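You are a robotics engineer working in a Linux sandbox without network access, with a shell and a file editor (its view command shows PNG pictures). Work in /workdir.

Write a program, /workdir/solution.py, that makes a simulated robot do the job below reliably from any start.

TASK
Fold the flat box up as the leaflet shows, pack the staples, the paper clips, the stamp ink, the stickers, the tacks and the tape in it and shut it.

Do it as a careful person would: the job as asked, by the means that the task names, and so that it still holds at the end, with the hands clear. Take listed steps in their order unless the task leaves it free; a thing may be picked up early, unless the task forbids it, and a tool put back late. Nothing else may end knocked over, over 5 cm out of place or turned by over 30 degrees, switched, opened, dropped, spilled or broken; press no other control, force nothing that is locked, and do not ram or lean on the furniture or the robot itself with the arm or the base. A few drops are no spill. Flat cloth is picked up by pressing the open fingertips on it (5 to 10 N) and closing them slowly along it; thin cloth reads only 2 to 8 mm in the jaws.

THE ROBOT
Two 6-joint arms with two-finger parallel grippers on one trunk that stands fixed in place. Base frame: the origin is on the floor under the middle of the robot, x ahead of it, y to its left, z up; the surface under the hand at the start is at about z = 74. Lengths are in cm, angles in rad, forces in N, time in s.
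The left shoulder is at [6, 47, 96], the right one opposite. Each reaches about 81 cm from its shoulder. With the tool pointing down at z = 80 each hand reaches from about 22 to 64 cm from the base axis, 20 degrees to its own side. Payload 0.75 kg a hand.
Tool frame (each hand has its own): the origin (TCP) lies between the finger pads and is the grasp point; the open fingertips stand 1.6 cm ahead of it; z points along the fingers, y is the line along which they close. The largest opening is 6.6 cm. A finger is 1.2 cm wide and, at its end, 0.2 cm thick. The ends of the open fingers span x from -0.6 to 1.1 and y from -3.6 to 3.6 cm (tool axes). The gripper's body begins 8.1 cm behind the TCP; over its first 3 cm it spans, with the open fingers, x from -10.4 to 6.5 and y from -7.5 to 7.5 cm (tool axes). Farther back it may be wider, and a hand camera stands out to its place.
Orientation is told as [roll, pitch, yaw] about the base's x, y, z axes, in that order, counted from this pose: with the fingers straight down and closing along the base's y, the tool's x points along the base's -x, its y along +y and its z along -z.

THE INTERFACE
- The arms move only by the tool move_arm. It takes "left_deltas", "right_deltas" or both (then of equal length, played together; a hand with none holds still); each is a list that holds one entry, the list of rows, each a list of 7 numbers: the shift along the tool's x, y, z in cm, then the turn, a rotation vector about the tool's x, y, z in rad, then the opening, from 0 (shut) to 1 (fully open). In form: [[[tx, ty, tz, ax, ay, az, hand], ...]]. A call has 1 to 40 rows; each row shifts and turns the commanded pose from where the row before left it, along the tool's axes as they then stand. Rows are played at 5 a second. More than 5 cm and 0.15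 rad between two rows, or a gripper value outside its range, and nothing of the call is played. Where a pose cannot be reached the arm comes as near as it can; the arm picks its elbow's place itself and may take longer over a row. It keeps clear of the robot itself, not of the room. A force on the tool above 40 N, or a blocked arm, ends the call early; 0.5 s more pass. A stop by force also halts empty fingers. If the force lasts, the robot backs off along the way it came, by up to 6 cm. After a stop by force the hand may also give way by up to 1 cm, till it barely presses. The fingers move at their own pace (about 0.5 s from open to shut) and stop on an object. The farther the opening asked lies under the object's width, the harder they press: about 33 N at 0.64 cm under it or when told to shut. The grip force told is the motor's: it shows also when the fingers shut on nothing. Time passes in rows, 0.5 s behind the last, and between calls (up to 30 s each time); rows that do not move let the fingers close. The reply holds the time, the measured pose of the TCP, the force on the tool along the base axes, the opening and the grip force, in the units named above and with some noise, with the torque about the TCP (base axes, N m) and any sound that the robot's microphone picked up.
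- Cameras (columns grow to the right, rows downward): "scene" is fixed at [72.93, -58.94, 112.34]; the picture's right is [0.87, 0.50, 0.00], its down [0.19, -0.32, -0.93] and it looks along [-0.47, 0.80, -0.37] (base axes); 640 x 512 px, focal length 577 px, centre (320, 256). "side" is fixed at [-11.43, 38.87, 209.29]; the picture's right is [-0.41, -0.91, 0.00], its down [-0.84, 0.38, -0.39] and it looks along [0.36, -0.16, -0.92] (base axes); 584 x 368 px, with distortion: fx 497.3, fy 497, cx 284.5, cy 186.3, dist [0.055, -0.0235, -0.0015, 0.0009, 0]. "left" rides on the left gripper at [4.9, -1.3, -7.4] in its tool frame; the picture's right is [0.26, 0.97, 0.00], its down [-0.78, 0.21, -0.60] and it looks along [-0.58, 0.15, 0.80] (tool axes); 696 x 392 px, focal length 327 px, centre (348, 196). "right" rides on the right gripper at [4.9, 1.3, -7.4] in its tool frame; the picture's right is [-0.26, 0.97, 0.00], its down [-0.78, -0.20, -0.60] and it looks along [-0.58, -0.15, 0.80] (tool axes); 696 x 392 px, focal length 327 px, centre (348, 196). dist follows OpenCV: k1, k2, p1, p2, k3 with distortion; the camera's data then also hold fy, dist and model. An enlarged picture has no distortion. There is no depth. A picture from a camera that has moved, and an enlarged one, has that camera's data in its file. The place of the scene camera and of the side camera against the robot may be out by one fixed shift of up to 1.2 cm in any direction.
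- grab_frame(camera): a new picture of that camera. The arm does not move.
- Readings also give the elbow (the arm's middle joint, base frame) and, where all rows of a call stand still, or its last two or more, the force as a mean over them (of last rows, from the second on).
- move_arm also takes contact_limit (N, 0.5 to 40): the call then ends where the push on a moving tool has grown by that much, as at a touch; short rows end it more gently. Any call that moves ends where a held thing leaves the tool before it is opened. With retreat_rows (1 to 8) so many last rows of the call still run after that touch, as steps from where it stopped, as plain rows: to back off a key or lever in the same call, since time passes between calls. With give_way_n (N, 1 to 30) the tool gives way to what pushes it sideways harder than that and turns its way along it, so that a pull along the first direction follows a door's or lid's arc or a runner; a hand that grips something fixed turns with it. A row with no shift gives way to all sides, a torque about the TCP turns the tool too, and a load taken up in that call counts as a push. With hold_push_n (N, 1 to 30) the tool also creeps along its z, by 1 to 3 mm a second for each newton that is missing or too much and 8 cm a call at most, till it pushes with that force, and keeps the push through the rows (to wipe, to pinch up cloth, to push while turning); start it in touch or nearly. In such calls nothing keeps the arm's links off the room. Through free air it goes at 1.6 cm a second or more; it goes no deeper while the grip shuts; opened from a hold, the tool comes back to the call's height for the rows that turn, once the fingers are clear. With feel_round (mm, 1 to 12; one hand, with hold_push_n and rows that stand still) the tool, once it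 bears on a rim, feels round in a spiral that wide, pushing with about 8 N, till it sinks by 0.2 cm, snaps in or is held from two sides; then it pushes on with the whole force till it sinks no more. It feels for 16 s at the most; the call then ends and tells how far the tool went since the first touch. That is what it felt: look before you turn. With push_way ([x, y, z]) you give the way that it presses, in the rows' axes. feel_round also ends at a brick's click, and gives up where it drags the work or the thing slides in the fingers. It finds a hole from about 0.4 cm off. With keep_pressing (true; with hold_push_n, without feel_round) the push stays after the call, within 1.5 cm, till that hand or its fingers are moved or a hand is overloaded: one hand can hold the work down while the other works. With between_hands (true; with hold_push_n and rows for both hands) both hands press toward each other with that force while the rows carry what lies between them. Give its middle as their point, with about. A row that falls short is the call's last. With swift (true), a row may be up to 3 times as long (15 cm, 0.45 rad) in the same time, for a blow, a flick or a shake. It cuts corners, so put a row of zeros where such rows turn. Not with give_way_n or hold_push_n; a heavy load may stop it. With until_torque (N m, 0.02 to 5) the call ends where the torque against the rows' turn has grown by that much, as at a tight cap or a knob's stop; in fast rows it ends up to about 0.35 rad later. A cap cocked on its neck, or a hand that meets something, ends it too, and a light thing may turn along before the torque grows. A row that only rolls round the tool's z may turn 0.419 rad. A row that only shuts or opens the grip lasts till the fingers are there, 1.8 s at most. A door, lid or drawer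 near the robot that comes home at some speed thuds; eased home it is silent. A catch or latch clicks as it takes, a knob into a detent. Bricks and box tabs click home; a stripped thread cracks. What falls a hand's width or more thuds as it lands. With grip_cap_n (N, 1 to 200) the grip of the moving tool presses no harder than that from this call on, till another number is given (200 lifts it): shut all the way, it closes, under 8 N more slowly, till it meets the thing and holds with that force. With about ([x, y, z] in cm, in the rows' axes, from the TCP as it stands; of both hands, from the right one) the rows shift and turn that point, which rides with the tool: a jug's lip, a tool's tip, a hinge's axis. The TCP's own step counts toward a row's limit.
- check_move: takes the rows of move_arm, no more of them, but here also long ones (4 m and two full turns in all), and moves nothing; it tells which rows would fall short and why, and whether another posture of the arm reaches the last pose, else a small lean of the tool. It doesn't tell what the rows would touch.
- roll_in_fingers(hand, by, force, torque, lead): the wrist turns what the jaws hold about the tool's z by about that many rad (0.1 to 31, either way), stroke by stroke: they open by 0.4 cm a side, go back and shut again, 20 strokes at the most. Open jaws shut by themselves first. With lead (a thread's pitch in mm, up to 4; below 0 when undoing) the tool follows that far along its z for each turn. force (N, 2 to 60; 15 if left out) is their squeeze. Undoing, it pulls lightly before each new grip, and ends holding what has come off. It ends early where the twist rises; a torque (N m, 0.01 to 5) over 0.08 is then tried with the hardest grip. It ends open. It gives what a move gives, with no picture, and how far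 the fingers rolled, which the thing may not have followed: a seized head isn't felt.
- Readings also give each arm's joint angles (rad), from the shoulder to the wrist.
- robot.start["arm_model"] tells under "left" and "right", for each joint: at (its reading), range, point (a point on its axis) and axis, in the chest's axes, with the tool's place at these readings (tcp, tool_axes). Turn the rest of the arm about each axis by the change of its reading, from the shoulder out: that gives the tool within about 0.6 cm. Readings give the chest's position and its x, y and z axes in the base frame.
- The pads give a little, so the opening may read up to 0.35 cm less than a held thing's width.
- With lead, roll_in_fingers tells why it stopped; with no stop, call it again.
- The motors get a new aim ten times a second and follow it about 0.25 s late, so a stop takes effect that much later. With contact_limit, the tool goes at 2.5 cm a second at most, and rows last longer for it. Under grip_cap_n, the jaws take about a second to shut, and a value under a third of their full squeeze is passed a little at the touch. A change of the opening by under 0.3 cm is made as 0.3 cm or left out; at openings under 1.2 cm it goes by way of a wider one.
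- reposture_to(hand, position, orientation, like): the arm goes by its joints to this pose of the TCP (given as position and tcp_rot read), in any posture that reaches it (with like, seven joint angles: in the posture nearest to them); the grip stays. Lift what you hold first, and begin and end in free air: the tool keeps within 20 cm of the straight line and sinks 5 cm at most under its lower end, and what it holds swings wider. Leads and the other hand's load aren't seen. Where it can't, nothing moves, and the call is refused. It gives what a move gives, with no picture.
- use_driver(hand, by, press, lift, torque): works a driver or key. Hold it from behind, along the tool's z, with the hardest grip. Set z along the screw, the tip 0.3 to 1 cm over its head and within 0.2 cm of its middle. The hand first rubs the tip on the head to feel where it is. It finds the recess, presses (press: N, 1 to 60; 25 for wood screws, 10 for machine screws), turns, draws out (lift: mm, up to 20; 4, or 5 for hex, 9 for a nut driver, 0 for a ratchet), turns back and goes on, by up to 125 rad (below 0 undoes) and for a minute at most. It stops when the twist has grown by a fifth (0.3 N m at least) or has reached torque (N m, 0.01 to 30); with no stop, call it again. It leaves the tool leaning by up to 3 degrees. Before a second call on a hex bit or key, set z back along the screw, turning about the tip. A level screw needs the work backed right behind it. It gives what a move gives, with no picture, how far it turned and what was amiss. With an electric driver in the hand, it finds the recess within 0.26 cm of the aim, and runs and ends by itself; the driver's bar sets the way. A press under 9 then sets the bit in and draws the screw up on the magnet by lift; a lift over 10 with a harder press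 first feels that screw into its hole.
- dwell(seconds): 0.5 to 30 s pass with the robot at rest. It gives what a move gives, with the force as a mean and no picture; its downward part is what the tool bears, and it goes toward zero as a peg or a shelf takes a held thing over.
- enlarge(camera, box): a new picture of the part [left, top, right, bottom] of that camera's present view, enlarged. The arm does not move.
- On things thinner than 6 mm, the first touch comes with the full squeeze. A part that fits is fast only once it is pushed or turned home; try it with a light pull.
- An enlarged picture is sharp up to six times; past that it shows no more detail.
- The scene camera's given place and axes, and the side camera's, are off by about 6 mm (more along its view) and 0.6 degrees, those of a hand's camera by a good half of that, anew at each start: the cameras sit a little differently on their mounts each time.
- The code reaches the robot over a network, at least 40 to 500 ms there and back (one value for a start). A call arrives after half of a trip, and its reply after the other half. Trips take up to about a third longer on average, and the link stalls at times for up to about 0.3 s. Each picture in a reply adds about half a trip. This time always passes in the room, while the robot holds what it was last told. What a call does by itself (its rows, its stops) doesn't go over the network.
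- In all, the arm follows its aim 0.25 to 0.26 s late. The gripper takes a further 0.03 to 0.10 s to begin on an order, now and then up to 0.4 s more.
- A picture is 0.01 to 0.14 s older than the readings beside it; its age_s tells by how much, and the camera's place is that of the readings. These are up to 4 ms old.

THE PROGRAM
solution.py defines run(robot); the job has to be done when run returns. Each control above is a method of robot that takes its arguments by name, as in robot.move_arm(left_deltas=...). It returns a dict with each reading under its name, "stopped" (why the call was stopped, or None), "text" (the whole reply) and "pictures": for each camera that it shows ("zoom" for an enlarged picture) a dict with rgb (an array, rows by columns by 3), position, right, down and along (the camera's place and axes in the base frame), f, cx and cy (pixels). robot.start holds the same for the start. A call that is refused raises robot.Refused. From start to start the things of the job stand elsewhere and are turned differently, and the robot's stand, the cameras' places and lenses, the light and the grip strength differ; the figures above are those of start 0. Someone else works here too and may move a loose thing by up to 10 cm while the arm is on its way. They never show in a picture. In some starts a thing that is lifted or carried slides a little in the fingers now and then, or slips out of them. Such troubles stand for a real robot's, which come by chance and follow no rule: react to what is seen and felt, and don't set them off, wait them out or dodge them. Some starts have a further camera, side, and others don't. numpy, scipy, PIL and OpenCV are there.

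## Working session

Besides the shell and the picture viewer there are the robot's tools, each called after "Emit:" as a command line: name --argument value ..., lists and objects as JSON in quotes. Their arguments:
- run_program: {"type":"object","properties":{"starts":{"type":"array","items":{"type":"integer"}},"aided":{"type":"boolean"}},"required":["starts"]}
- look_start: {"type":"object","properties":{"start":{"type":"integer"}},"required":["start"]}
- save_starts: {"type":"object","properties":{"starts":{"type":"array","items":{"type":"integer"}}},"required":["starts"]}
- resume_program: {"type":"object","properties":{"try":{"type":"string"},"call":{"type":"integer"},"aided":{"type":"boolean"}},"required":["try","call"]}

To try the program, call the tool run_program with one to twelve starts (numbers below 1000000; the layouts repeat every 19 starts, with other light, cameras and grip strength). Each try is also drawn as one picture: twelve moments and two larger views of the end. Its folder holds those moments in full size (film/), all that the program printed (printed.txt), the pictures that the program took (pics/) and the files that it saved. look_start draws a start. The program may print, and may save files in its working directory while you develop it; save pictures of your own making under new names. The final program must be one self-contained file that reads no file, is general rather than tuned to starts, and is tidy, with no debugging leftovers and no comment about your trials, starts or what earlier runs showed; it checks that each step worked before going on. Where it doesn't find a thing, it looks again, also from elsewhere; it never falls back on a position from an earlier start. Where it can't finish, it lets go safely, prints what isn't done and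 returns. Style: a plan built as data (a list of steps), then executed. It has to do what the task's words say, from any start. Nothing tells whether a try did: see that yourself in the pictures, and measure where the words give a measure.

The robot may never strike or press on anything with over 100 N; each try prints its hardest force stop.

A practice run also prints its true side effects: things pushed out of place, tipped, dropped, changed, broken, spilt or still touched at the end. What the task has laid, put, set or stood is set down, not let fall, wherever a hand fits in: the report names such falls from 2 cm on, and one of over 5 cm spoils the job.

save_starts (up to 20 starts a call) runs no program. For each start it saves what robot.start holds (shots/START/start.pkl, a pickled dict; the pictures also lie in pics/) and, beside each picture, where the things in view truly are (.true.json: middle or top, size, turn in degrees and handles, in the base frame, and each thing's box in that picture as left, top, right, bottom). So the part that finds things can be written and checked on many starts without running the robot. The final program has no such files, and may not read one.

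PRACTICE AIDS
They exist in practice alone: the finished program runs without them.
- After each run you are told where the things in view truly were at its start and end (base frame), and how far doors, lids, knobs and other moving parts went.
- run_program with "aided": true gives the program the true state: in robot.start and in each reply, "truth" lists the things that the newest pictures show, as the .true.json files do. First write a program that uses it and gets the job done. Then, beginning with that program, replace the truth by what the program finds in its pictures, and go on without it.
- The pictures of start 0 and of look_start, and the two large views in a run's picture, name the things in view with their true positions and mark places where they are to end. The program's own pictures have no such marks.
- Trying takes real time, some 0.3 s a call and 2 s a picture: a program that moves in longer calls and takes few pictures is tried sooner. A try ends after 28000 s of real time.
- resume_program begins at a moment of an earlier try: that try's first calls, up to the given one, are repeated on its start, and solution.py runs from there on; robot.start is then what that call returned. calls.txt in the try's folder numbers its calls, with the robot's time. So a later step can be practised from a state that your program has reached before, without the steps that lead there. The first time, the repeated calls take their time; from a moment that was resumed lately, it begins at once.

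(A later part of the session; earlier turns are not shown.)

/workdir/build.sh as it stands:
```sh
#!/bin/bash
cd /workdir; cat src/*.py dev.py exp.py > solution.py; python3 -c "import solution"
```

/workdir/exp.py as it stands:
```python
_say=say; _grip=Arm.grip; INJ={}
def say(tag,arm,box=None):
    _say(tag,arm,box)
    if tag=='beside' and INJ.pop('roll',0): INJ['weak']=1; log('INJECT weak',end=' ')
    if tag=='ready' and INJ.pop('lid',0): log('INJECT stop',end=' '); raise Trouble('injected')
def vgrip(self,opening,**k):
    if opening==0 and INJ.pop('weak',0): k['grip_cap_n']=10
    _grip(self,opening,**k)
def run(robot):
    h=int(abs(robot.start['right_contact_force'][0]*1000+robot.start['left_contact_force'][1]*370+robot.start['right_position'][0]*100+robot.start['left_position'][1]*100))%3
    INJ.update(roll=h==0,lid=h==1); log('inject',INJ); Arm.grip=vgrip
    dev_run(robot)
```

```bash
cd /workdir && printf 'def run(robot):\n    dev_run(robot)\n' > exp.py && ./build.sh && wc -l src/*.py solution.py && head -60 runs/130_start108/log.txt
```

```text
   189 src/10_geometry.py
    46 src/15_room.py
   306 src/20_arm.py
    81 src/30_view.py
   111 src/40_blank.py
   144 src/45_matching.py
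   169 src/50_looking.py
   318 src/60_folding.py
   222 src/70_goods.py
   169 src/75_placing.py
   589 src/80_steps.py
    74 src/90_run.py
  2532 solution.py
  4950 total
inject {'roll': False, 'lid': False}
 @0 
#0 find flat box/0 misfits [0.93 0.72 0.39 0.21 0.31 0.73 0.66 0.29 0.32] [103, 153, 199, 148, 150, 182, 178, 202, 92]

#34 find flat box/1 51.4,32.5,21 gauge [-0.72  0.51 -0.11] -0.2  @34 
#34 find leaflet and/0 51.4,32.5,21 tray 0.62 54.0 -13.0 78

#44 find leaflet and/1 51.4,32.5,21 leaflet [72.5 33.7] yaw -0.8 lean 27 true [70.7 32.5] -89.0 true [ 53.6 -13.3] 75.0  @44 
#44 feel how high/0 51.4,32.5,21 touch before [0.11 1.07 1.04 0.74 0.69]
after [-0.02 -0.04  0.11  0.02  0.03] moved [-0.47  0.27  0.41  0.28] mount [ 0.03  1.75 -0.15] [-0.2   0.39 -0.58] misfit 0.5 0.58

#77 feel how high/1 50.9,32.8,21 gauge [-1.29  0.77  0.3 ] 0.7  @77 
#77 feel how far/0 50.9,32.8,21 
#90 feel how far/1 50.9,32.8,21  @90 [0.62 0.12][0.51 0.14][0.69 0.13][0.71 0.14][0.71 0.14][0.68 0.14]
  !! TROUBLE the box is not seen clearly
[0.65 0.12][0.62 0.12][0.69 0.13][0.71 0.14][0.70 0.14][0.72 0.14]
  !! TROUBLE the box is not seen clearly
[0.64 0.12][0.65 0.12][0.70 0.12][0.70 0.14][0.72 0.13][0.74 0.13]
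  !! TROUBLE the box is not seen clearly
[0.66 0.12][0.63 0.12][0.68 0.12][0.72 0.15][0.71 0.14][0.68 0.13]
  !! TROUBLE the box is not seen clearly
[0.66 0.12][0.58 0.13][0.69 0.13][0.69 0.14][0.72 0.13][0.76 0.13]
  !! TROUBLE the box is not seen clearly
[0.63 0.12][0.36 0.14][0.68 0.14][0.71 0.14][0.71 0.13][0.72 0.14]
  !! TROUBLE the box is not seen clearly
[0.65 0.12][0.63 0.13][0.69 0.13][0.71 0.14][0.69 0.14][0.67 0.13]
  !! TROUBLE the box is not seen clearly
[0.66 0.12][0.48 0.13][0.69 0.13][0.71 0.14][0.70 0.14][0.72 0.13]
  !! TROUBLE the box is not seen clearly
[0.66 0.12][0.64 0.12][0.70 0.13][0.70 0.14][0.75 0.13][0.73 0.13]
  !! TROUBLE the box is not seen clearly
[0.65 0.12][0.58 0.13][0.71 0.13][0.69 0.14][0.71 0.13][0.74 0.13]
  !! TROUBLE the box is not seen clearly

FAILED raise the right side the box is not seen clearly
t 341.7
```

```bash
cd /workdir && cat src/50_looking.py
```

```text
# ---------------------------------------------------------------- looking round

SLANTS = list(product(range(-120, 121, 30), (-15, 5, 25), (-25, 0, 25)))
OVERLOOKS = {"left": [(27, 30, 109, 18), (34, 14, 106, 10), (34, 48, 108, 10)],
             "right": [(28, -14, 109, 18), (34, -20, 106, 0), (34, -36, 108, 10), (28, -2, 104, 10)]}


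def stations(arm, targets, distances, floor, slants=SLANTS):
    """The postures above a height from which the hand's camera sees one of the targets over the fingers."""
    (place, turned), found = arm.bracket, []
    for target, far, (yaw, pitch, roll) in product(targets, distances, slants):
        axes = rot(Z, yaw) @ rot(Y, pitch) @ rot(X, roll) @ DOWN
        pose = target - far * axes @ turned @ unit([0, -0.25, 1]) - axes @ place, axes
        q = (postures(arm.side, *pose) or [None])[0]
        if within_limits(q, 0.15) and q[4] > 0.35 and hull(pose)[:, 2].min() > floor and arm.rig.room.clearance(hull(pose)).min() > 1.5:
            found.append(q)
    return found


def look_from(arm, q, floor):
    """A picture from a posture, or from as near to it as the arm gets."""
    with suppress(Trouble):
        arm.travel(q, floor, SPAN)
    return arm.picture()


def overlook(arm, x, y, z, pitch):
    return look_from(arm, postures(arm.side, np.array([x, y, z], float), rot(Y, pitch) @ DOWN)[0], z - 12)


def lookouts(arm, box, count):
    """Postures, as unlike as can be, from which the hand's camera sees much of the flat blank's rim."""
    edges, found = box.edges(), []
    for q in stations(arm, [box.at(0, y, 0) for y in (-12, -3, 8, 20)], (24, 31, 38), box.above):
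        camera = arm.camera(q - arm.offset)
        rim = skyline(arm.lens, edges, camera)[1]
        found.append((np.sum(np.linalg.norm(rim[arm.unhidden(q, rim)] - camera[0], axis=1) ** -0.5), q, camera[1]))
    found = sorted(found, key=lambda item: -item[0])[:max(len(found) // 2, count)]
    chosen = found[:1]
    while found and len(chosen) < count:
        chosen.append(max(found, key=lambda item: min(np.linalg.norm(item[2] - other[2]) + np.linalg.norm(item[1][:3] - other[1][:3])
                                                      for other in chosen)))
    tour, left = [arm.goal], [item[1] for item in chosen]
    while left:
        tour.append(left.pop(int(np.argmin([np.abs(q - tour[-1]).max() for q in left]))))
    return tour[1:]


def leaning_board(x, y, yaw, lean):
    return np.array([x, y, TABLE]), rot(Z, yaw) @ rot(Y, lean)


def find_leaflet(box, views):
    """The leaning plane beyond the blank on which the views agree about the leaflet's brown drawings, or None."""
    brown = [view.card * (1 - cv2.dilate(view.cover(box.panels()), np.ones((11, 11), np.uint8))) for view in views]

    def votes(plane, step):
        foot, axes = leaning_board(plane[0], box.origin[1], *plane[1:])
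        along, up = np.meshgrid(np.arange(-20, 35, step), np.arange(1, 28, step))
        points = foot + np.dstack([0 * up, along, up]) @ axes.T
        seen = np.array([view.read_at(image, points) for view, image in zip(views, brown)])
        return np.clip(np.clip(seen, 0, 1).sum(0) - 1 + 2 * np.clip(seen, -1, 0).sum(0), 0, None) * step ** 2, along

    def score(plane, step=0.5):
        return votes(plane, step)[0].sum() * (1 - ((plane[2] - 30) / 40) ** 2)

    planes = product(box.edges()[0][:, 0].max() + np.arange(-4, 25, 1.5), (-12, -6, 0, 6, 12), (20, 30, 40))
    start = np.array(max(planes, key=lambda plane: score(plane, 1.5)))
    ways = np.array([[1, 0, 0], [0.4, 3, 0], [-1, 0, 4]])
    found, best = climb(lambda shares: score(start + shares @ ways), np.zeros(3), np.ones(3), 0.1)
    if best < 60:
        return None
    plane = start + found @ ways
    (weight, along), (foot, axes) = votes(plane, 0.5), leaning_board(plane[0], box.origin[1], *plane[1:])
    return foot + axes[:, 1] * np.percentile(along[weight > 0.1], [2, 98]).mean(), axes


def find_tray(views):
    """The middle and the axes of the dark tray under the coloured goods, or None."""
    dark, gaudy = [], []
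    for view in views:
        hue, strength, value = cv2.split(cv2.cvtColor(view.colour, cv2.COLOR_RGB2HSV))
        free = view.arm.unhidden(view.joints + view.arm.offset, GRID.reshape(-1, 3)).reshape(GRID.shape[:2])
        bright = np.float32((strength > 0.35) & (value > 0.3) & ((hue > 100) | (hue < 12)))
        gaudy.append(view.read_at(bright, GRID + Z * 2) * free)
        dark.append(view.read_at(np.where(view.card > 0.5, -1, 1 - 2 * ramp(view.light, 0.5, 0.6)) * (view.light > 0.22), GRID + Z) * free)
    evidence = np.sum(dark, 0) / np.maximum(np.abs(dark).sum(0), 1)
    allowed = cv2.blur(np.max(gaudy, 0), (19, 19)) * 19 ** 2 > 12
    fit, x, y, yaw = best_fit(evidence, [TRAY_HALF * [(1, 1), (-1, 1), (-1, -1), (1, -1)]], range(0, 180, 3), allowed)
    log('tray',round(fit,2),x,y,yaw)
    return (np.array([x, y, TABLE]), rot(Z, yaw)) if fit > 0.5 else None


def touch_pose(arm, box, far, lean):
    """A pose, about so far from the shoulder, in which the shut fingers rest on the flat blank or just before it; None if there is none."""
    room, found = arm.rig.room, []
    spots = [*product((-7, 0, 7), (-17.3, -11.3, -4, 4, 18, 26), [CARD]), *product((-21, -14, -7, 0, 7, 14), (-23, -27), [0])]
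    for spot, turn in product(spots, (90, -90)):
        point = box.at(spot)
        out = point - SHOULDER[arm.side]
        pose = by_tip(point, rot(Z, np.degrees(np.arctan2(out[1], out[0]))) @ rot(Y, -lean) @ rot(Z, turn) @ DOWN)
        free = min(room.support(point), room.off_tray(point) - 1, room.clearance(hull((*pose, 0))).min(), leeway(arm.side, *pose))
        if free > 1.5 and arm.posture_for([backed(pose, 6), pose]) is not None:
            found.append((abs(np.hypot(*out[:2]) - far) + 2 * arm.effort([pose]) + 4 * (spot[2] == 0), pose))
    return min(found, key=lambda item: item[0])[1] if found else None


def touch(arm, box, pose):
    """Lowers the shut fingers till they bear on what lies under a pose; tells the arm, its readings and the height that it touched."""
    arm.begin([pose], 0, box.above)
    arm.move((pose[0] + 1.6 * Z, pose[1]))
    for height in np.arange(0.8, -3, -0.4):
        arm.move((pose[0] + height * Z, pose[1]), step=0.3)
        if arm.reading("contact_force")[2] > 9:
            joints = arm.joints() - arm.offset
            arm.move(backed(pose, 4))
            return arm, joints, (pose[0] + pose[1] @ [TIP_X, 0, TIP_Z] - box.origin)[2]
    raise Trouble("nothing is felt where the table should be")


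def inspect(arm, box, panels, worked=(), within=0.13):
    """Looks at the box until it is known to within so many cm where these panels are; the worked creases may have any angle."""
    loose = [name for name in CREASES if name.endswith("ear") and PANELS[name][0] in worked]
    spread = np.array([3, 3, 6] + [40 if name in worked else 12 if name in loose else 5 if abs(box.bend[name]) > 8 else 1 for name in CREASES], float)
    watched = np.isin(OWNER, [list(PANELS).index(name) for name in panels])
    views, state = list(box.views), box.state
    known = refine_state(box, views, state, spread)[1]
    for turn in range(6):
        guess = box.in_state(state)
        edges, slopes = guess.edges(), guess.slopes()
        moment = np.einsum("nki,nli->kl", slopes[watched], slopes[watched]) / watched.sum()

        def doubt(known):
            return np.trace(np.linalg.solve(known, moment)) ** 0.5

        def cost(q):
            camera = arm.camera(q - arm.offset)
            kept, points, _, normals = skyline(arm.lens, edges, camera)
            slope = edge_slopes(arm.lens, points, normals, slopes[kept], camera)[arm.unhidden(q, points)]
            away = np.abs(q - arm.goal).max()
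            return np.log(doubt(known + slope.T @ slope * EDGE_WEIGHT)) + 0.25 * away + 5 * (len(views) + turn > 0 and away < 0.3)

        if turn == 0 and not worked and doubt(known) < within + 0.05:
            return
        target, height = edges[0][watched].mean(0), max(guess.above, box.above)
        nearest = max(22 if turn < 2 else 31, height - target[2] + 10)
        places = stations(arm, [target, (target + guess.at(0, 6, 2)) / 2], nearest + np.array([0, 7, 14]), height)
        if not places:
            break
        views.append(look_from(arm, min(sorted(places, key=lambda q: np.abs(q - arm.goal).max())[:200], key=cost), height))
        found, known, fit = refine_state(box, views, rough_state(box, views, spread, False), spread)
        wide=bool(fit<0.86) #dev
        if fit < 0.86:
            other = refine_state(box, views, rough_state(box, views, spread, True), spread)
            found, known, fit = other if other[2] > fit + 0.03 else (found, known, fit)
        surprise = np.max(np.abs(found - box.state) / np.r_[2.5, 2.5, 5, [15] * len(CREASES)])
        log(f'[{fit:.2f} {doubt(known):.2f}]' if fit<0.88 or turn>2 else '.',end='')
        if fit < 0.8:
            views, known = views[-1:] if len(views) > 1 else views, np.diag(spread ** -2)
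        elif fit > 0.89 - 0.015 * turn and doubt(known) < within + 0.035 * turn and (len(views) > 1 or surprise < 1):
            box.take_state(found)
            box.views = views[-3:]
            return
        else:
            state = found
    box.views = ()
    raise Trouble("the box is not seen clearly")
```

```bash
cd /workdir && cat src/45_matching.py src/40_blank.py src/30_view.py
```

```text
# ---------------------------------------------------------------- finding the box in pictures

def skyline(view, edges, camera=None):
    """The points of the box that stand out against the background: their numbers, places, pixels and outward normals."""
    points, ways, normals = edges
    eye = (camera or (view.point, view.axes))[0]
    points = points + normals * np.sign(((eye - points) * normals).sum(1))[:, None] * CARD / 2
    mask, pixels = view.cover(np.split(points, CUTS), camera), view.project(points, camera)
    along = view.project(points + 0.05 * ways, camera) - pixels
    across = along[:, ::-1] * [1, -1] / (np.linalg.norm(along, axis=1)[:, None] + 1e-9)
    gaps = np.array([1.5, 3, 6, 9])[:, None, None] * across
    one, other = (view.sample(mask, pixels + k * gaps) for k in (1, -1))
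    outward = 1.0 * (other[:2].all(0) & ~one.any(0)) - (one[:2].all(0) & ~other.any(0))
    inside = np.all((pixels > 10) & (pixels < view.size - 10), 1) & view.ahead(points, camera)
    kept = np.flatnonzero((outward != 0) & inside)
    return kept, points[kept], pixels[kept], (across * outward[:, None])[kept]


def card_ends(view, pixels, normals, reach):
    """For pixels near the card's edge: whether it is found within reach along each normal, and how far out."""
    steps = np.arange(-reach - 4, reach + 4.01, 0.5)
    line = pixels[:, None] + steps[:, None] * normals[:, None]
    warmth, card = view.sample(view.warmth, line), view.sample(view.card, line)
    drop = (warmth[:, 4:-12] - warmth[:, 12:-4]) * (card[:, :-16] > 0.3) * (card[:, 16:] < -0.3)
    best, rows = drop.argmax(1), np.arange(len(pixels))
    near = best[:, None] + 7 + np.arange(-4, 5)
    weight = np.clip((warmth[:, :-2] - warmth[:, 2:])[rows[:, None], near], 0, None) ** 2 + 1e-12
    return drop[rows, best] > 0.05, (steps[near + 1] * weight).sum(1) / weight.sum(1)


def spot_blank(view, near=None):
    """The flat blank as one picture shows it, and how well it fits."""
    yaws = range(-60, 61, 4) if near is None else near.yaw + np.arange(-12, 13, 3)
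    allowed = np.linalg.norm(GRID - (SHOULDER["left"] if near is None else near.origin), axis=2) < (70 if near is None else 14)
    fit, x, y, yaw = best_fit(view.read_at(view.card, GRID), [panel[3] for panel in PANELS.values()], yaws, allowed)
    return Box(x, y, TABLE, yaw), fit


def lock_on_blank(view, box):
    """Matches the blank's rim in a hand camera's picture whose place is known only roughly."""
    change, edges = np.zeros(6), box.edges()

    def camera(x):
        return view.point + x[:3], spin(x[3:]) @ view.axes

    def misfit(x):
        return np.r_[((view.project(points, camera(x)) - pixels) * normals).sum(1), x[:3] * 0.5, x[3:] * 5]

    for reach in (30, 20, 12, 6, 4):
        _, points, pixels, normals = skyline(view, edges, camera(change))
        if len(points) < 10:
            return np.zeros((0, 3)), np.zeros((0, 2)), np.zeros((0, 2))
        found, out = card_ends(view, pixels, normals, reach)
        points, pixels, normals = points[found], (pixels + out[:, None] * normals)[found], normals[found]
        change = least_squares(misfit, change, loss="cauchy", f_scale=max(0.5, reach / 6)).x
    good = np.abs(misfit(change)[:-6]) < 0.8
    return (points[good] - box.origin) @ box.axes, pixels[good], normals[good]


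def calibrate(rig, box, matches, touches=()):
    """Finds both arms' joint offsets and camera mounts, and the blank's place, from matched rims and from touches; tells each picture's misfit."""
    arms = (rig.left, rig.right)
    start = np.r_[rig.left.offset, rig.left.mount, rig.right.offset, rig.right.mount, box.origin, box.yaw]
    spread = np.tile(np.r_[0.02, 0.015, 0.015, 0.05, 0.05, 0.05, 0.3, 0.25, 0.4, [0.006] * 3], 2)

    def gaps(x):
        blank, own = Box(*x[24:]), dict(zip(arms, x[:24].reshape(2, 2, 6)))
        return [((view.project(blank.origin + rim @ blank.axes.T, view.arm.camera(view.joints, *own[view.arm])) - pixels) * normals).sum(1)
                for view, (rim, pixels, normals) in matches]

    def heights(x):
        own = dict(zip(arms, x[:24].reshape(2, 2, 6)))
        poses = [(*forward(arm.side, joints + own[arm][0]), height) for arm, joints, height in touches]
        return np.array([point[2] + axes[2] @ [TIP_X, 0, TIP_Z] - 0.2 * abs(axes[2, 1]) - x[26] - height for point, axes, height in poses])

    if touches: log('touch before',heights(start)) #dev
    x = least_squares(lambda x: np.r_[np.concatenate(gaps(x)) * 0.3, np.repeat(heights(x), 9) * 6, x[:24] / spread, (x[26] - TABLE) * 5], start,
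                      loss="soft_l1", x_scale=np.r_[spread, 1, 1, 1, 1]).x
    if touches: log('after',heights(x),'moved',x[24:]-start[24:],'mount',x[6:9],x[18:21],'misfit',np.mean(np.abs(np.concatenate(gaps(start)))).round(2),np.mean(np.abs(np.concatenate(gaps(x)))).round(2)) #dev
    for arm, (offset, mount) in zip(arms, x[:24].reshape(2, 2, 6)):
        arm.goal, arm.offset, arm.mount = arm.goal + offset - arm.offset, offset, mount
    box.origin, box.yaw = x[24:27], x[27]
    return np.array([np.mean(np.abs(own)) for own in gaps(x)])


def rough_state(box, views, spread, wide):
    """The state in which the box covers the most card and the least table, near its last one or, if wide, farther off."""
    halves, before = [cv2.resize(view.card, view.size // 2, interpolation=cv2.INTER_AREA) for view in views], box.state
    least, most = box.bounds()
    free = np.flatnonzero(((spread > 6) | wide) & (most > least))
    free = free[free > 2]

    def score(state):
        panels = box.in_state(np.clip(state, least, most)).panels()
        covered = sum(half[view.cover(panels, shrink=2) > 0].sum() for view, half in zip(views, halves))
        return covered - np.sum(((state - before)[:3] * [2, 2, 1]) ** 2) - 0.5 * np.abs(state - before)[3:].sum()

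    def rebent(state):
        for group in [free[spread[free] > 20], *free[:, None]]:
            angles = list(product(*[np.arange(least[slot], most[slot], 10) if len(group) < 3 else np.arange(most[slot] - 5, least[slot], -20)
                                    for slot in group]))
            trials = np.tile(state, (len(angles), 1))
            trials[:, group] = angles
            state = max([state, *trials], key=score)
        return state

    def best(starts, steps, finest):
        return max((climb(score, start, steps, finest) for start in starts), key=lambda found: found[1])[0]

    still = np.zeros(len(CREASES))
    moved = best([before, *[before + np.r_[x, y, 0, still] for x, y in product((-7, 7), repeat=2) if wide]], np.r_[2, 2, 4, still], 0.25)
    steps = np.r_[1, 1, 2, still]
    steps[free] = 8
    return np.clip(best([rebent(before), rebent(moved)], steps, 0.2), least, most)


def edge_slopes(view, points, normals, slopes, camera=None):
    """How far each point moves along its normal in the picture with each number of the box's state."""
    moved = view.project(points[:, None] + 0.01 * slopes, camera) - view.project(points, camera)[:, None]
    return np.einsum("nkp,np->nk", moved, normals) * 100


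def refine_state(box, views, state, spread):
    """Draws the box's edges onto the card's; tells the state, how well it is known, and which share of the edges fit."""
    start = state
    for reach in (9, 6, 4, 3, 3):
        guess = box.in_state(state)
        edges, slopes = guess.edges(), guess.slopes()
        known, pull, agreed, denied = np.diag(spread ** -2.0), (start - state) / spread ** 2, 0, 0
        for view in views:
            kept, points, pixels, normals = skyline(view, edges)
            if len(kept):
                found, out = card_ends(view, pixels, normals, reach)
                slope, weight = edge_slopes(view, points, normals, slopes[kept]), found * EDGE_WEIGHT / (1 + (out * 2.5 / reach) ** 2)
                known, pull = known + slope.T * weight @ slope, pull + slope.T @ (weight * out)
                inner, outer = view.sample(view.card, pixels + np.array([-4, 4])[:, None, None] * normals)
                agreed, denied = agreed + found.sum(), denied + np.sum(~found & ((inner < -0.5) | (outer > 0.5)))
        state = state + np.linalg.solve(known, pull)
    return np.clip(state, *box.bounds()), known, agreed / (agreed + denied + 5)


EDGE_WEIGHT = 0.05


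# ---------------------------------------------------------------- the box

# The box's own axes: x across it (to its right side), y from the front wall to the lid, z up,
# from the middle of its underside. Each panel: its parent, a point and the way of its crease, its outline.
CARD = 0.3


def mirrored(half):
    return half + [(-x, y) for x, y in half[::-1]]


PANELS = {
    "base": (None, None, None, mirrored([(10.15, -8.65), (10.15, 8.65)])),
    "front wall": ("base", (0, -8.65), (-1, 0), mirrored([(10.3, -14.05), (10.3, -8.65)])),
    "wall top": ("front wall", (0, -14.05), (-1, 0), mirrored([(9.9, -14.65), (9.9, -14.05)])),
    "inner wall": ("wall top", (0, -14.65), (-1, 0),
                   mirrored([(3.8, -19.8), (4.0, -20.1), (7.2, -20.1), (7.4, -19.8), (9.6, -19.8), (9.9, -14.65)])),
    "back wall": ("base", (0, 8.65), (1, 0), mirrored([(10.2, 8.65), (10.2, 14.05)])),
    "lid": ("back wall", (0, 14.05), (1, 0), mirrored([(9.8, 14.05), (9.8, 30.45)])),
    "lid flap": ("lid", (0, 30.45), (1, 0), mirrored([(9.25, 30.45), (8.1, 34.95)])),
}
SIDE = [(10.15, -8.4), (15.5, -8.4), (15.5, 8.4), (10.15, 8.4)]
EAR = [(10.45, 8.4), (15.3, 8.4), (15.3, 12.4), (14.35, 14.36), (10.45, 14.36)]
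WING = [(9.8, 14.7), (10.6, 14.9), (11.6, 15.5), (12.5, 16.5), (13.5, 18), (14.25, 19.65), (14.25, 28), (9.8, 29.75)]
for hand, s in HANDED.items():
    PANELS[f"{hand} side"] = ("base", (s * 10.15, 0), (0, -s), [(s * x, y) for x, y in SIDE][::s])
    PANELS[f"{hand} lid wing"] = ("lid", (s * 9.7, 0), (0, -s), [(s * x, y) for x, y in WING][::s])
    for end, t in (("front", -1), ("back", 1)):
        PANELS[f"{hand} {end} ear"] = (f"{hand} side", (0, t * 8.25), (t, 0), [(s * x, t * y) for x, y in EAR][::s * t])
CREASES = list(PANELS)[1:]


def trace(corners, step=0.7):
    """Points round a panel, corners included, and the way that its edge runs at each."""
    points, ways = [], []
    for a, b in zip(corners, np.roll(corners, -1, 0)):
        count = int(np.linalg.norm(b - a) / step) + 1
        points += [a + share * (b - a) for share in np.arange(count) / count]
        ways += [unit(b - a)] * count
    return np.array(points), np.array(ways)


TRACES = [trace(np.c_[panel[3], np.zeros(len(panel[3]))]) for panel in PANELS.values()]
EDGE, EDGE_WAY = (np.concatenate(part) for part in zip(*TRACES))
OWNER = np.concatenate([[index] * len(points) for index, (points, _) in enumerate(TRACES)])
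CUTS = np.flatnonzero(np.diff(OWNER)) + 1


class Box:
    """Where the box stands and how far each crease is bent."""

    views = ()  # The pictures that have shown it so, since it was last touched.
    creased = {}  # For each crease that has been worked on, the greatest angle at which it may now rest.

    def __init__(self, x, y, z, yaw, bends=(0.0,) * len(CREASES)):
        self.origin, self.yaw, self.bend = np.array([x, y, z], float), yaw, dict(zip(CREASES, bends))

    @property
    def axes(self):
        return rot(Z, self.yaw)

    @property
    def state(self):
        return np.array([*self.origin[:2], self.yaw, *self.bend.values()])

    def in_state(self, state):
        return Box(*state[:2], self.origin[2], state[2], state[3:])

    def take_state(self, state):
        self.origin[:2], self.yaw, self.bend = state[:2], state[2], dict(zip(CREASES, state[3:]))

    def loosen(self, greatest):
        self.creased = {**self.creased, **greatest}

    def bounds(self):
        """The least and the greatest state: an ear can be turned outwards by raising its side, other creases stay flat till worked."""
        ears = [name.endswith("ear") and PANELS[name][0] in self.creased for name in CREASES]
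        most = [self.creased.get(name, 8 * ear) for name, ear in zip(CREASES, ears)]
        return np.r_[[-np.inf] * 3, -60 * np.array(ears)], np.r_[[np.inf] * 3, most]

    def at(self, *point):
        return self.origin + np.squeeze(np.array(point, float)) @ self.axes.T

    def place(self, pose):
        """A pose in the box's axes, told in the robot's."""
        return (self.at(pose[0]), self.axes @ pose[1], *pose[2:])

    def edges(self):
        """The points round all panels as they now stand, the ways of their edges, and their panels' normals."""
        frames = {"base": (self.axes, self.origin + Z * CARD / 2)}
        for name, angle in self.bend.items():
            parent, point, way, _ = PANELS[name]
            (axes, origin), point, turn = frames[parent], np.array([*point, 0]), spin(np.radians(angle) * np.array([*way, 0]))
            frames[name] = axes @ turn, origin + axes @ (point - turn @ point)
        axes, origins = (np.array(part)[OWNER] for part in zip(*frames.values()))
        return np.einsum("nij,nj->ni", axes, EDGE) + origins, np.einsum("nij,nj->ni", axes, EDGE_WAY), axes[:, :, 2]

    def panels(self):
        return np.split(self.edges()[0], CUTS)

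    def slopes(self):
        """How the points round the panels move with each number of the state."""
        points = self.edges()[0]
        return np.stack([self.in_state(self.state + step).edges()[0] - points for step in np.eye(len(self.state)) * 0.01], 1) * 100

    @property
    def above(self):
        """A height at which the hand passes over the box."""
        return max(self.edges()[0][:, 2].max() + 4.5, self.origin[2] + 9)


# ---------------------------------------------------------------- pictures

GRID = np.dstack(np.meshgrid(np.arange(-10.0, 100.0), np.arange(-80.0, 100.0), [TABLE], indexing="ij"))


def ramp(values, low, high):
    return np.clip((values - low) / (high - low), 0, 1)


class View:
    """A picture, its colours told against the white of the table, and the camera that took it."""

    def __init__(self, picture, white=None):
        self.point = np.array(picture["position"], float)
        u, _, v = np.linalg.svd(np.column_stack([picture[k] for k in ("right", "down", "along")]))
        self.axes = u @ v
        self.focal, self.centre = picture["f"], np.array([picture["cx"], picture["cy"]], float) - 0.5
        smooth = cv2.GaussianBlur(np.asarray(picture["rgb"], np.float32), (0, 0), 0.8)
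        self.size = np.array(smooth.shape[1::-1])
        self.white = self.palest(smooth) if white is None else white
        self.colour = smooth / self.white
        self.light = self.colour.mean(2)
        self.warmth = (self.colour[..., 0] - self.colour[..., 2]) / (3 * self.light + 0.03)
        warm = ramp(self.warmth, 0.065, 0.1) * ramp(self.light, 0.25, 0.35) * (self.warmth < 0.25)
        # 1 where a pixel shows card, -1 where it shows something pale, 0 where it is too dark or too gaudy to tell.
        self.card = warm - ramp(-self.warmth, -0.065, -0.03) * ramp(self.light, 0.45, 0.55)

    @staticmethod
    def palest(image):
        pixels = image[::3, ::3].reshape(-1, 3)
        total = pixels.sum(1)
        bright = pixels[total > 0.75 * np.percentile(total, 95)]
        warmth = (bright[:, 0] - bright[:, 2]) / bright.sum(1)
        return np.median(bright[warmth < np.percentile(warmth, 30) + 0.04], 0)

    def project(self, points, camera=None):
        point, axes = camera or (self.point, self.axes)
        local = (points - point) @ axes
        return local[..., :2] / np.maximum(local[..., 2:], 0.5) * self.focal + self.centre

    def ahead(self, points, camera=None):
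        point, axes = camera or (self.point, self.axes)
        return (points - point) @ axes[:, 2] > 1.5

    def sample(self, image, pixels):
        return cv2.remap(image, np.float32(pixels), None, cv2.INTER_LINEAR)

    def read_at(self, image, points):
        """What a picture shows at a sheet of points in the room."""
        return self.sample(image, np.where(self.ahead(points)[..., None], self.project(points), -9))

    def on_plane(self, pixels, height):
        rays = np.c_[(pixels - self.centre) / self.focal, np.ones(len(pixels))] @ self.axes.T
        return self.point + rays * (height - self.point[2]) / np.minimum(rays[:, 2:], -0.01)

    def cover(self, shapes, camera=None, shrink=1):
        """The pixels that convex shapes cover, in a picture shrunk so many times."""
        mask = np.zeros(self.size[::-1] // shrink, np.uint8)
        for shape in shapes:
            shape = shape[self.ahead(shape, camera)]
            if len(shape) > 2:
                pixels = np.int32(((self.project(shape, camera) + 0.5) / shrink - 0.5) * 8)
                cv2.fillConvexPoly(mask, cv2.convexHull(pixels), 1, shift=3)
        return mask


def best_fit(evidence, shapes, yaws, allowed=True):
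    """Where on the table's grid, and how turned, flat shapes cover the most of the evidence and border on the least."""
    best = (-np.inf,)
    for yaw in yaws:
        inside = np.zeros((91, 91), np.uint8)
        for shape in shapes:
            corners = np.array(shape) @ rot(Z, yaw)[:2, :2].T + 45
            cv2.fillPoly(inside, [np.int32(corners[:, ::-1] * 16)], 1, shift=4)
        pattern = 2.0 * inside - cv2.dilate(inside, np.ones((9, 9), np.uint8))
        score = cv2.filter2D(evidence, -1, pattern / np.abs(pattern).sum(), borderType=cv2.BORDER_CONSTANT) * allowed
        cell = np.unravel_index(score.argmax(), score.shape)
        best = max(best, (score[cell], *GRID[cell][:2], yaw))
    return best
```

```bash
cd /workdir && cat dev.py; cat tmp/at.py tmp/sh.py; python3 tmp/at.py 130_start108 90 6; ls runs/130_start108/pics | head -50
```

```text
# ---- dev helpers
import types, pickle, time, copy, glob as _glob, traceback
np.set_printoptions(precision=2,suppress=True,linewidth=220)
def log(*a,**k):
    with open('log.txt','a') as f: print(*a,file=f,**k)
VERBOSE=False; TRUTH={}; LAST={}; KEEP={}
SHORT={'front wall':'FW','wall top':'WT','inner wall':'IW','back wall':'BW','lid':'LID','lid flap':'FLAP','left side':'LS','right side':'RS','left front ear':'LFE','right front ear':'RFE','left back ear':'LBE','right back ear':'RBE','left lid wing':'LW','right lid wing':'RW'}
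def truth(r):
    T={t['name']:t for t in r.get('truth') or []}; TRUTH.update(T); return T
def true_state(r):
    T=truth(r); t=TRUTH.get('flat box')
    if not t: return None
    yaw=t['yaw']; ps=[(t2['pivot'],PANELS[n[9:]][1]) for n,t2 in T.items() if n[9:] in ('front wall','back wall','left side','right side')]
    if ps and abs(t['tilt'])<2 and 'flat box' in T:
        yaw+=np.clip(np.mean([(np.degrees(np.arctan2(*(np.array(P[:2])-t['centre'][:2])[::-1])-np.arctan2(p[1],p[0]))-yaw+180)%360-180 for P,p in ps]),-0.5,0.5)
    return np.array([*t['centre'][:2],74.]),yaw
def to_mine(p):
    K=KEEP['T']; return K[0]+K[1]@(np.r_[p[:2],74]-K[2])
def say(tag,arm,box=None):
    r=arm.rig.last; T=truth(r); p,R=arm.pose(); tip=p+R@[TIP_X,0,TIP_Z]
    if box is not None: tip=box.axes.T@(tip-box.origin)
    b=T.get('flat box')
    db=b and box.axes.T@(to_mine(b['centre'])-box.origin)
    log(f"\n   {tag} {tip[1]:.1f},{tip[2]:.1f} F={arm.reading('contact_force')[1]:.0f},{arm.reading('contact_force')[2]:.0f} o={arm.reading('opening'):.1f}",
        f"db={db[0]:.1f},{db[1]:.1f},{b['tilt']:.0f}" if b and (np.abs(db[:2]).max()>0.35 or b['tilt']>2) else '',' '.join(f"{SHORT[n[9:]]}={t['now']:.0f}" for n,t in T.items() if 'now' in t and abs(t['now']-LAST.get(n,0))>2.9),end=' ')
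    for n,t in T.items():
        if 'now' in t and abs(t['now']-LAST.get(n,0))>2.9: LAST[n]=t['now']
def tell(tag,arm,flap):
    E=[flap.finger(arm,w) for w in (1,-1)]; T=truth(arm.rig.last); t=T.get('flat box '+flap.name); b=T.get('flat box'); h=''
    if b: h=f" h={(to_mine(b['centre'])+flap.box.axes@flap.hinge0-flap.box.at(flap.hinge))@flap.box.axes@flap.out:.1f}"
    return f"| {tag} o={arm.reading('opening'):.1f} F={arm.reading('contact_force')[2]:.0f} a={t and round(t['now'])}{h}"+(' STOP' if arm.adrift else '')
def report(job,step):
    D=job.rig.robot; box=job.box; s=f"\n#{D.n} {' '.join(step.name.replace('the ','').replace('turn in ','').replace('raise ','').split()[:3])}/{step.tried}"
    ts=true_state(job.rig.last)
    if box:
        s+=f" {box.origin[0]:.1f},{box.origin[1]:.1f},{box.yaw:.0f}"
        if ts:
            if 'T' not in KEEP or isinstance(step,FeelHeight) and step.tried: KEEP['T']=(box.origin.copy(),rot(Z,box.yaw-ts[1]),ts[0],box.yaw-ts[1]); s+=f' gauge {box.origin-ts[0]} {box.yaw-ts[1]:.1f}'
            e=box.origin-to_mine(ts[0]); s+=f" err={e[0]:.1f},{e[1]:.1f},{box.yaw-ts[1]-KEEP['T'][3]:.1f}" if np.abs(e[:2]).max()>0.25 or abs(box.yaw-ts[1]-KEEP['T'][3])>1.2 else ''
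        own=[getattr(step,k,None) for k in ('flap','ear')]+(['front wall','wall top','inner wall'] if isinstance(step,(RaiseFrontWall,CreaseWallTop)) else ['back wall','lid'] if isinstance(step,(StandLid,ShutLid)) else [])
        now=truth(job.rig.last)
        for n,a in box.bend.items():
            t=now.get('flat box '+n)
            if n in own or (t and abs(t['now']-a)>9 and n not in ('wall top','inner wall')): s+=f" {SHORT[n]}={a:.0f}"+(f"({t['now']:.0f})" if t else '')
        if isinstance(step,Pack) and step.good in job.goods:
            g=job.goods[step.good]; t=now.get(step.good); s+=f" good={np.round(g.place,1)} {g.yaw%180:.0f} {g.size if tuple(g.size)!=GOODS[g.name][0] else ''}"
            if t: s+=f" e={np.round(g.place-to_mine(t['centre']),1)[:2]} {(g.yaw-t['yaw']+90)%180-90:.0f}"
        if isinstance(step,FindSurroundings) and job.room.tray:
            f,A=job.room.leaflet; s+=f" leaflet {np.round(f[:2],1)} yaw {np.degrees(np.arctan2(-A[0,1],A[1,1])):.1f} lean {np.degrees(np.arcsin(-A[2,0])):.0f}"
            for n in ('flat box leaflet','grey goods tray'):
                if n in TRUTH: s+=f" true {np.round(to_mine(TRUTH[n]['centre'])[:2]-(9.65*rot(Z,TRUTH[n]['yaw']+90)[:2,0] if 'leaf' in n else 0),1)} {TRUTH[n]['yaw']}"
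    log(s,end=' ')
    if open('log.txt').read().count('TROUBLE')>7 or job.rig.last['t']>3300: log('ABORT'); raise SystemExit
class Dev:
    """Counts calls."""
    def __init__(s,robot,n=0): s.__dict__.update(r=robot,n=n,states={})
    def __getattr__(s,k):
        f=getattr(s.r,k)
        if k in ('start','Refused'): return f
        def g(**a):
            s.n+=1
            r=f(**a); truth(r)
            for l in r.get('text','').split('\n'):
                if any(w in l.lower() for w in ('heard','out of reach','stopped')): log(f'<<#{s.n} {l.replace("approached as far as the arm can","").split("; the comm")[0].split("(the readings")[0][:130]}>>',end=' ')
            return r
        return g
def snapshot(job,plan,index):
    rig=job.rig; D,last,lens=rig.robot,rig.last,[a.lens for a in (job.left,job.right)]
    if job.views or job.matches: return
    rig.robot=rig.last=None
    for a in (job.left,job.right):
        for k in ('colour','light','warmth','card'): a.lens.__dict__.pop(k,None)
    views=job.box.views if job.box else ()
    if job.box: job.box.views=()
    D.states[D.n]=_dump((job,plan,index,KEEP,TRUTH)); rig.robot,rig.last=D,last
    if job.box: job.box.views=views
    pickle.dump(D.states,open('states.pkl','wb'))
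import io
class _P(pickle.Pickler):
    def persistent_id(s,o): return o.__name__ if isinstance(o,type) and globals().get(o.__name__) is o and o.__module__==Job.__module__ else None
class _U(pickle.Unpickler):
    def persistent_load(s,n): return globals().get(n,Step)
def _dump(o): f=io.BytesIO(); _P(f).dump(o); return f.getvalue()
def load_job(tr,n=None):
    S=pickle.load(open(_glob.glob(f'/workdir/runs/{tr}/states.pkl')[0],'rb')); n=min(S) if n is None else max(k for k in S if k<=n)
    return _U(io.BytesIO(S[n])).load()
def zoom(rig,P,half,cam='scene'):
    v=KEEP.get(cam) or View(rig.robot.grab_frame(camera=cam)['pictures'][cam]); u=v.project(np.array(P,float)); W,H=v.size
    w=half*v.focal/((np.array(P)-v.point)@v.axes[:,2]); h=w*H/W; u=np.clip(u,[w,h],[W-w,H-h])
    rig.robot.enlarge(camera=cam,box=[int(max(0,u[0]-w)),int(max(0,u[1]-h)),int(min(W,u[0]+w)),int(min(H,u[1]+h))])
def dev_run(robot,resume=None,until=None,at=None):
    if resume:
        job,old,first,K,T=load_job(*resume); KEEP.update(K); TRUTH.update(T); job.rig.robot,job.rig.last=Dev(robot,resume[1]),robot.start
        if isinstance(job.room.table,np.ndarray): job.room.table=types.SimpleNamespace(equations=job.room.table)
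        plan=make_plan(); job.__dict__.setdefault('matches',[])
        if not isinstance(job.box.creased,dict): job.box.creased={n:92 if n in ("front wall","back wall") else 125 for n in job.box.creased}
        for o in old:
            if type(o) is Step: o.name='raise the front wall'
        first=[i for i,p in enumerate(plan) if p.name==old[first].name][[i for i,p in enumerate(old) if p.name==old[first].name].index(first)]
        if at: first=[p.name for p in plan].index(at)
    else: job,plan,first=Job(Dev(robot)),make_plan(),0; truth(robot.start)
    try:
        for index,step in list(enumerate(plan))[first:]:
            snapshot(job,plan,index); log(f' @{job.rig.robot.n}',end=' ')
            if until and until(step): return job
            trouble=carry_out(job,plan[index:])
            if trouble: log('\nFAILED',step.name,trouble); break
        else: log('\nALL DONE')
        job.let_go()
    except SystemExit: pass
    except Exception: log(traceback.format_exc())
    log('t',job.rig.last['t']); return job
import sys,glob,os,re
# usage: at.py run call n -> picture files of the first n grab_frame calls from this call on
d='/workdir/runs/'+sys.argv[1]; c=int(sys.argv[2]); n=int(sys.argv[3])
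calls=[l.split() for l in open(d+'/calls.txt') if l[:1].isdigit()]
g=[int(l[0]) for l in calls if 'grab_frame' in l[-1] or 'enlarge' in l[-1]]
fs=sorted([f for f in glob.glob(d+'/pics/*.png') if int(os.path.basename(f).split('_')[0])>0],key=lambda f:int(os.path.basename(f).split('_')[0]))
assert len(fs)==len(g),(len(fs),len(g))
print(' '.join([f for f,k in zip(fs,g) if k>=c][:n]))
import sys,glob,os
from PIL import Image
# usage: sh.py out cols scale files...
out,cols,sc=sys.argv[1],int(sys.argv[2]),float(sys.argv[3]); fs=sys.argv[4:]
ims=[Image.open(f).convert('RGB') for f in fs]; w,h=int(max(i.width for i in ims)*sc),int(max(i.height for i in ims)*sc)
W=Image.new('RGB',(w*cols,h*((len(ims)+cols-1)//cols)))
for i,m in enumerate(ims): W.paste(m.resize((int(m.width*sc),int(m.height*sc))),(w*(i%cols),h*(i//cols)))
W.save(out)
/workdir/runs/130_start108/pics/114_left.png /workdir/runs/130_start108/pics/116_left.png /workdir/runs/130_start108/pics/118_left.png /workdir/runs/130_start108/pics/120_left.png /workdir/runs/130_start108/pics/123_left.png /workdir/runs/130_start108/pics/125_left.png
000_left.json
000_left.png
000_right.json
000_right.png
000_scene.json
000_scene.png
000_side.json
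000_side.png
003_left.json
003_left.png
007_right.json
007_right.png
008_scene.json
008_scene.png
012_left.json
012_left.png
014_left.json
014_left.png
017_left.json
017_left.png
019_left.json
019_left.png
022_left.json
022_left.png
024_left.json
024_left.png
028_right.json
028_right.png
031_right.json
031_right.png
033_right.json
033_right.png
035_right.json
035_right.png
038_right.json
038_right.png
040_right.json
040_right.png
044_left.json
044_left.png
047_left.json
047_left.png
049_left.json
049_left.png
053_right.json
053_right.png
114_left.json
114_left.png
116_left.json
116_left.png
```

```bash
cd /workdir && python3 tmp/sh.py tmp/o.png 3 0.6 $(python3 tmp/at.py 130_start108 90 6) runs/130_start108/pics/000_scene.png runs/130_start108/pics/012_left.png runs/130_start108/pics/033_right.png; sed -n 1,140p src/80_steps.py
```

```text
# ---------------------------------------------------------------- the steps

class Job:
    """The robot and all that is known of the things."""

    def __init__(self, robot):
        self.rig = Rig(robot)
        self.left, self.right, self.room = self.rig.left, self.rig.right, self.rig.room
        self.box, self.views, self.matches, self.goods = None, [], [], {}

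    @property
    def above(self):
        return self.box.above if self.box else TABLE + 14

    def other(self, arm):
        return self.right if arm is self.left else self.left

    def let_go(self):
        """Opens the fingers and draws both hands out of the work; a thing that is still held is set down first."""
        for arm in (self.right, self.left):
            arm.push = Arm.push
            try:
                point, axes = forward(arm.side, arm.goal)
                if arm.carrying and arm.reading("opening") > 1.5:
                    with suppress(Trouble):
                        arm.move((np.r_[point[:2], TABLE + 2], axes), contact_limit=8)
                    point = arm.pose()[0]
                arm.carrying = False
                if point[2] < self.above + 6:
                    arm.grip(max(arm.opening, min(arm.reading("opening") + 2, SPAN)), grip_cap_n=200)
                    arm.move(backed(forward(arm.side, arm.goal), 6))
                arm.park(self.above)
            except (Trouble, self.rig.robot.Refused):
                arm.resync()


class Step:
    """Something to get done: what the hands need room for, how it is looked at, when it is done, and one try at it."""

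    tries, tried, touched = 4, 0, False

    def needs(self, box):
        return []

    def look(self, job):
        pass


class FindBlank(Step):
    name, tries = "find the flat box", 3

    def done(self, job):
        return job.box is not None

    def attempt(self, job):
        job.views = [overlook(arm, *OVERLOOKS[arm.side][self.tried]) for arm in (job.left, job.right)]
        scene = View(job.rig.robot.grab_frame(camera="scene")["pictures"]["scene"])
        box, fit = max(map(spot_blank, [*job.views, scene]), key=lambda found: found[1])
        if fit < 0.3:
            raise Trouble("the flat box is not in view")
        job.room.leaflet = leaning_board(box.edges()[0][:, 0].max() - 1, box.origin[1] + 6, 0, 25)
        job.right.park()
        matches = []
        for arm in (job.left, job.right):
            for q in lookouts(arm, box, 6):
                view = look_from(arm, q, box.above)
                rim = lock_on_blank(view, spot_blank(view, box)[0])
                job.views.append(view)
                if len(rim[0]) > 25:
                    matches.append((view, rim))
                    misfits = calibrate(job.rig, box, matches)
            arm.park()
        while len(matches) > 9 and misfits.max() > 1.3:
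            del matches[int(misfits.argmax())]
            misfits = calibrate(job.rig, box, matches)
        log('misfits',misfits,[len(m[1][0]) for m in matches])
        if len(matches) < 7 or misfits.max() > 1.5 + 0.4 * self.tried:
            raise Trouble("the pictures of the flat box do not agree")
        job.box, job.matches = box, matches


class FindSurroundings(Step):
    name, tries = "find the leaflet and the tray", 3

    def done(self, job):
        return job.room.table is not None

    def attempt(self, job):
        box, room = job.box, job.room
        foot = room.leaflet[0] + [0, (0, -12, 12)[self.tried], 0]
        places = stations(job.left, [foot + [6, 0, 9]], (34, 42), box.above, list(product(range(-60, 61, 15), (-25, -10), (0,))))
        places.sort(key=lambda q: forward("left", q)[0][1])
        job.views += [look_from(job.left, places[int(share * len(places))], box.above) for share in (0.05, 0.5, 0.95) if places]
        job.left.park()
        job.views.append(overlook(job.right, *OVERLOOKS["right"][1 + self.tried]))
        job.right.park()
        for view in job.views:
            view.point, view.axes = view.arm.camera(view.joints)
        room.tray, leaflet = find_tray(job.views), find_leaflet(box, job.views)
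        if room.tray is None or (leaflet is None and self.tried < self.tries - 1):
            raise Trouble("the tray or the leaflet is not in view")
        room.leaflet = leaflet or room.leaflet
        corners = [room.tray[0] + room.tray[1][:, :2] @ (TRAY_HALF * signs) for signs in product((1, -1), repeat=2)]
        corners += [leaflet[0] + k * 20 * leaflet[1][:, 1] + 12 * X for k in (1, -1) if leaflet]
        room.widen_table([*corners, *box.edges()[0]])
        job.views = []


class FeelHeight(Step):
    """Pictures tell poorly how far the fingers are from the table: a few touches settle that."""

    name, tries = "feel how high the box lies", 2
    TOUCHES = (("right", 52, 5), ("right", 62, 40), ("left", 52, 40), ("left", 50, 0), ("left", 28, 0), ("left", 32, -40))

    def done(self, job):
        return not job.matches

    def attempt(self, job):
        touches = []
        for side, far, lean in self.TOUCHES:
            arm = job.rig.arms[side]
            pose = touch_pose(arm, job.box, far, lean)
            if pose:
                job.other(arm).park()
                touches.append(touch(arm, job.box, pose))
        calibrate(job.rig, job.box, job.matches, touches)
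        job.matches = []


class FeelTable(Step):
    """Beyond the lid's end there may be more room than between the bench and the leaflet."""

    name = "feel how far the table goes"

    def done(self, job):
        return self.touched

    def attempt(self, job):
        shoulder, beside = SHOULDER["left"], job.box.origin[1] + 54 - SHOULDER["left"][1]
        for ahead in (max(50 ** 2 - beside ** 2, 30 ** 2) ** 0.5, 24):
```

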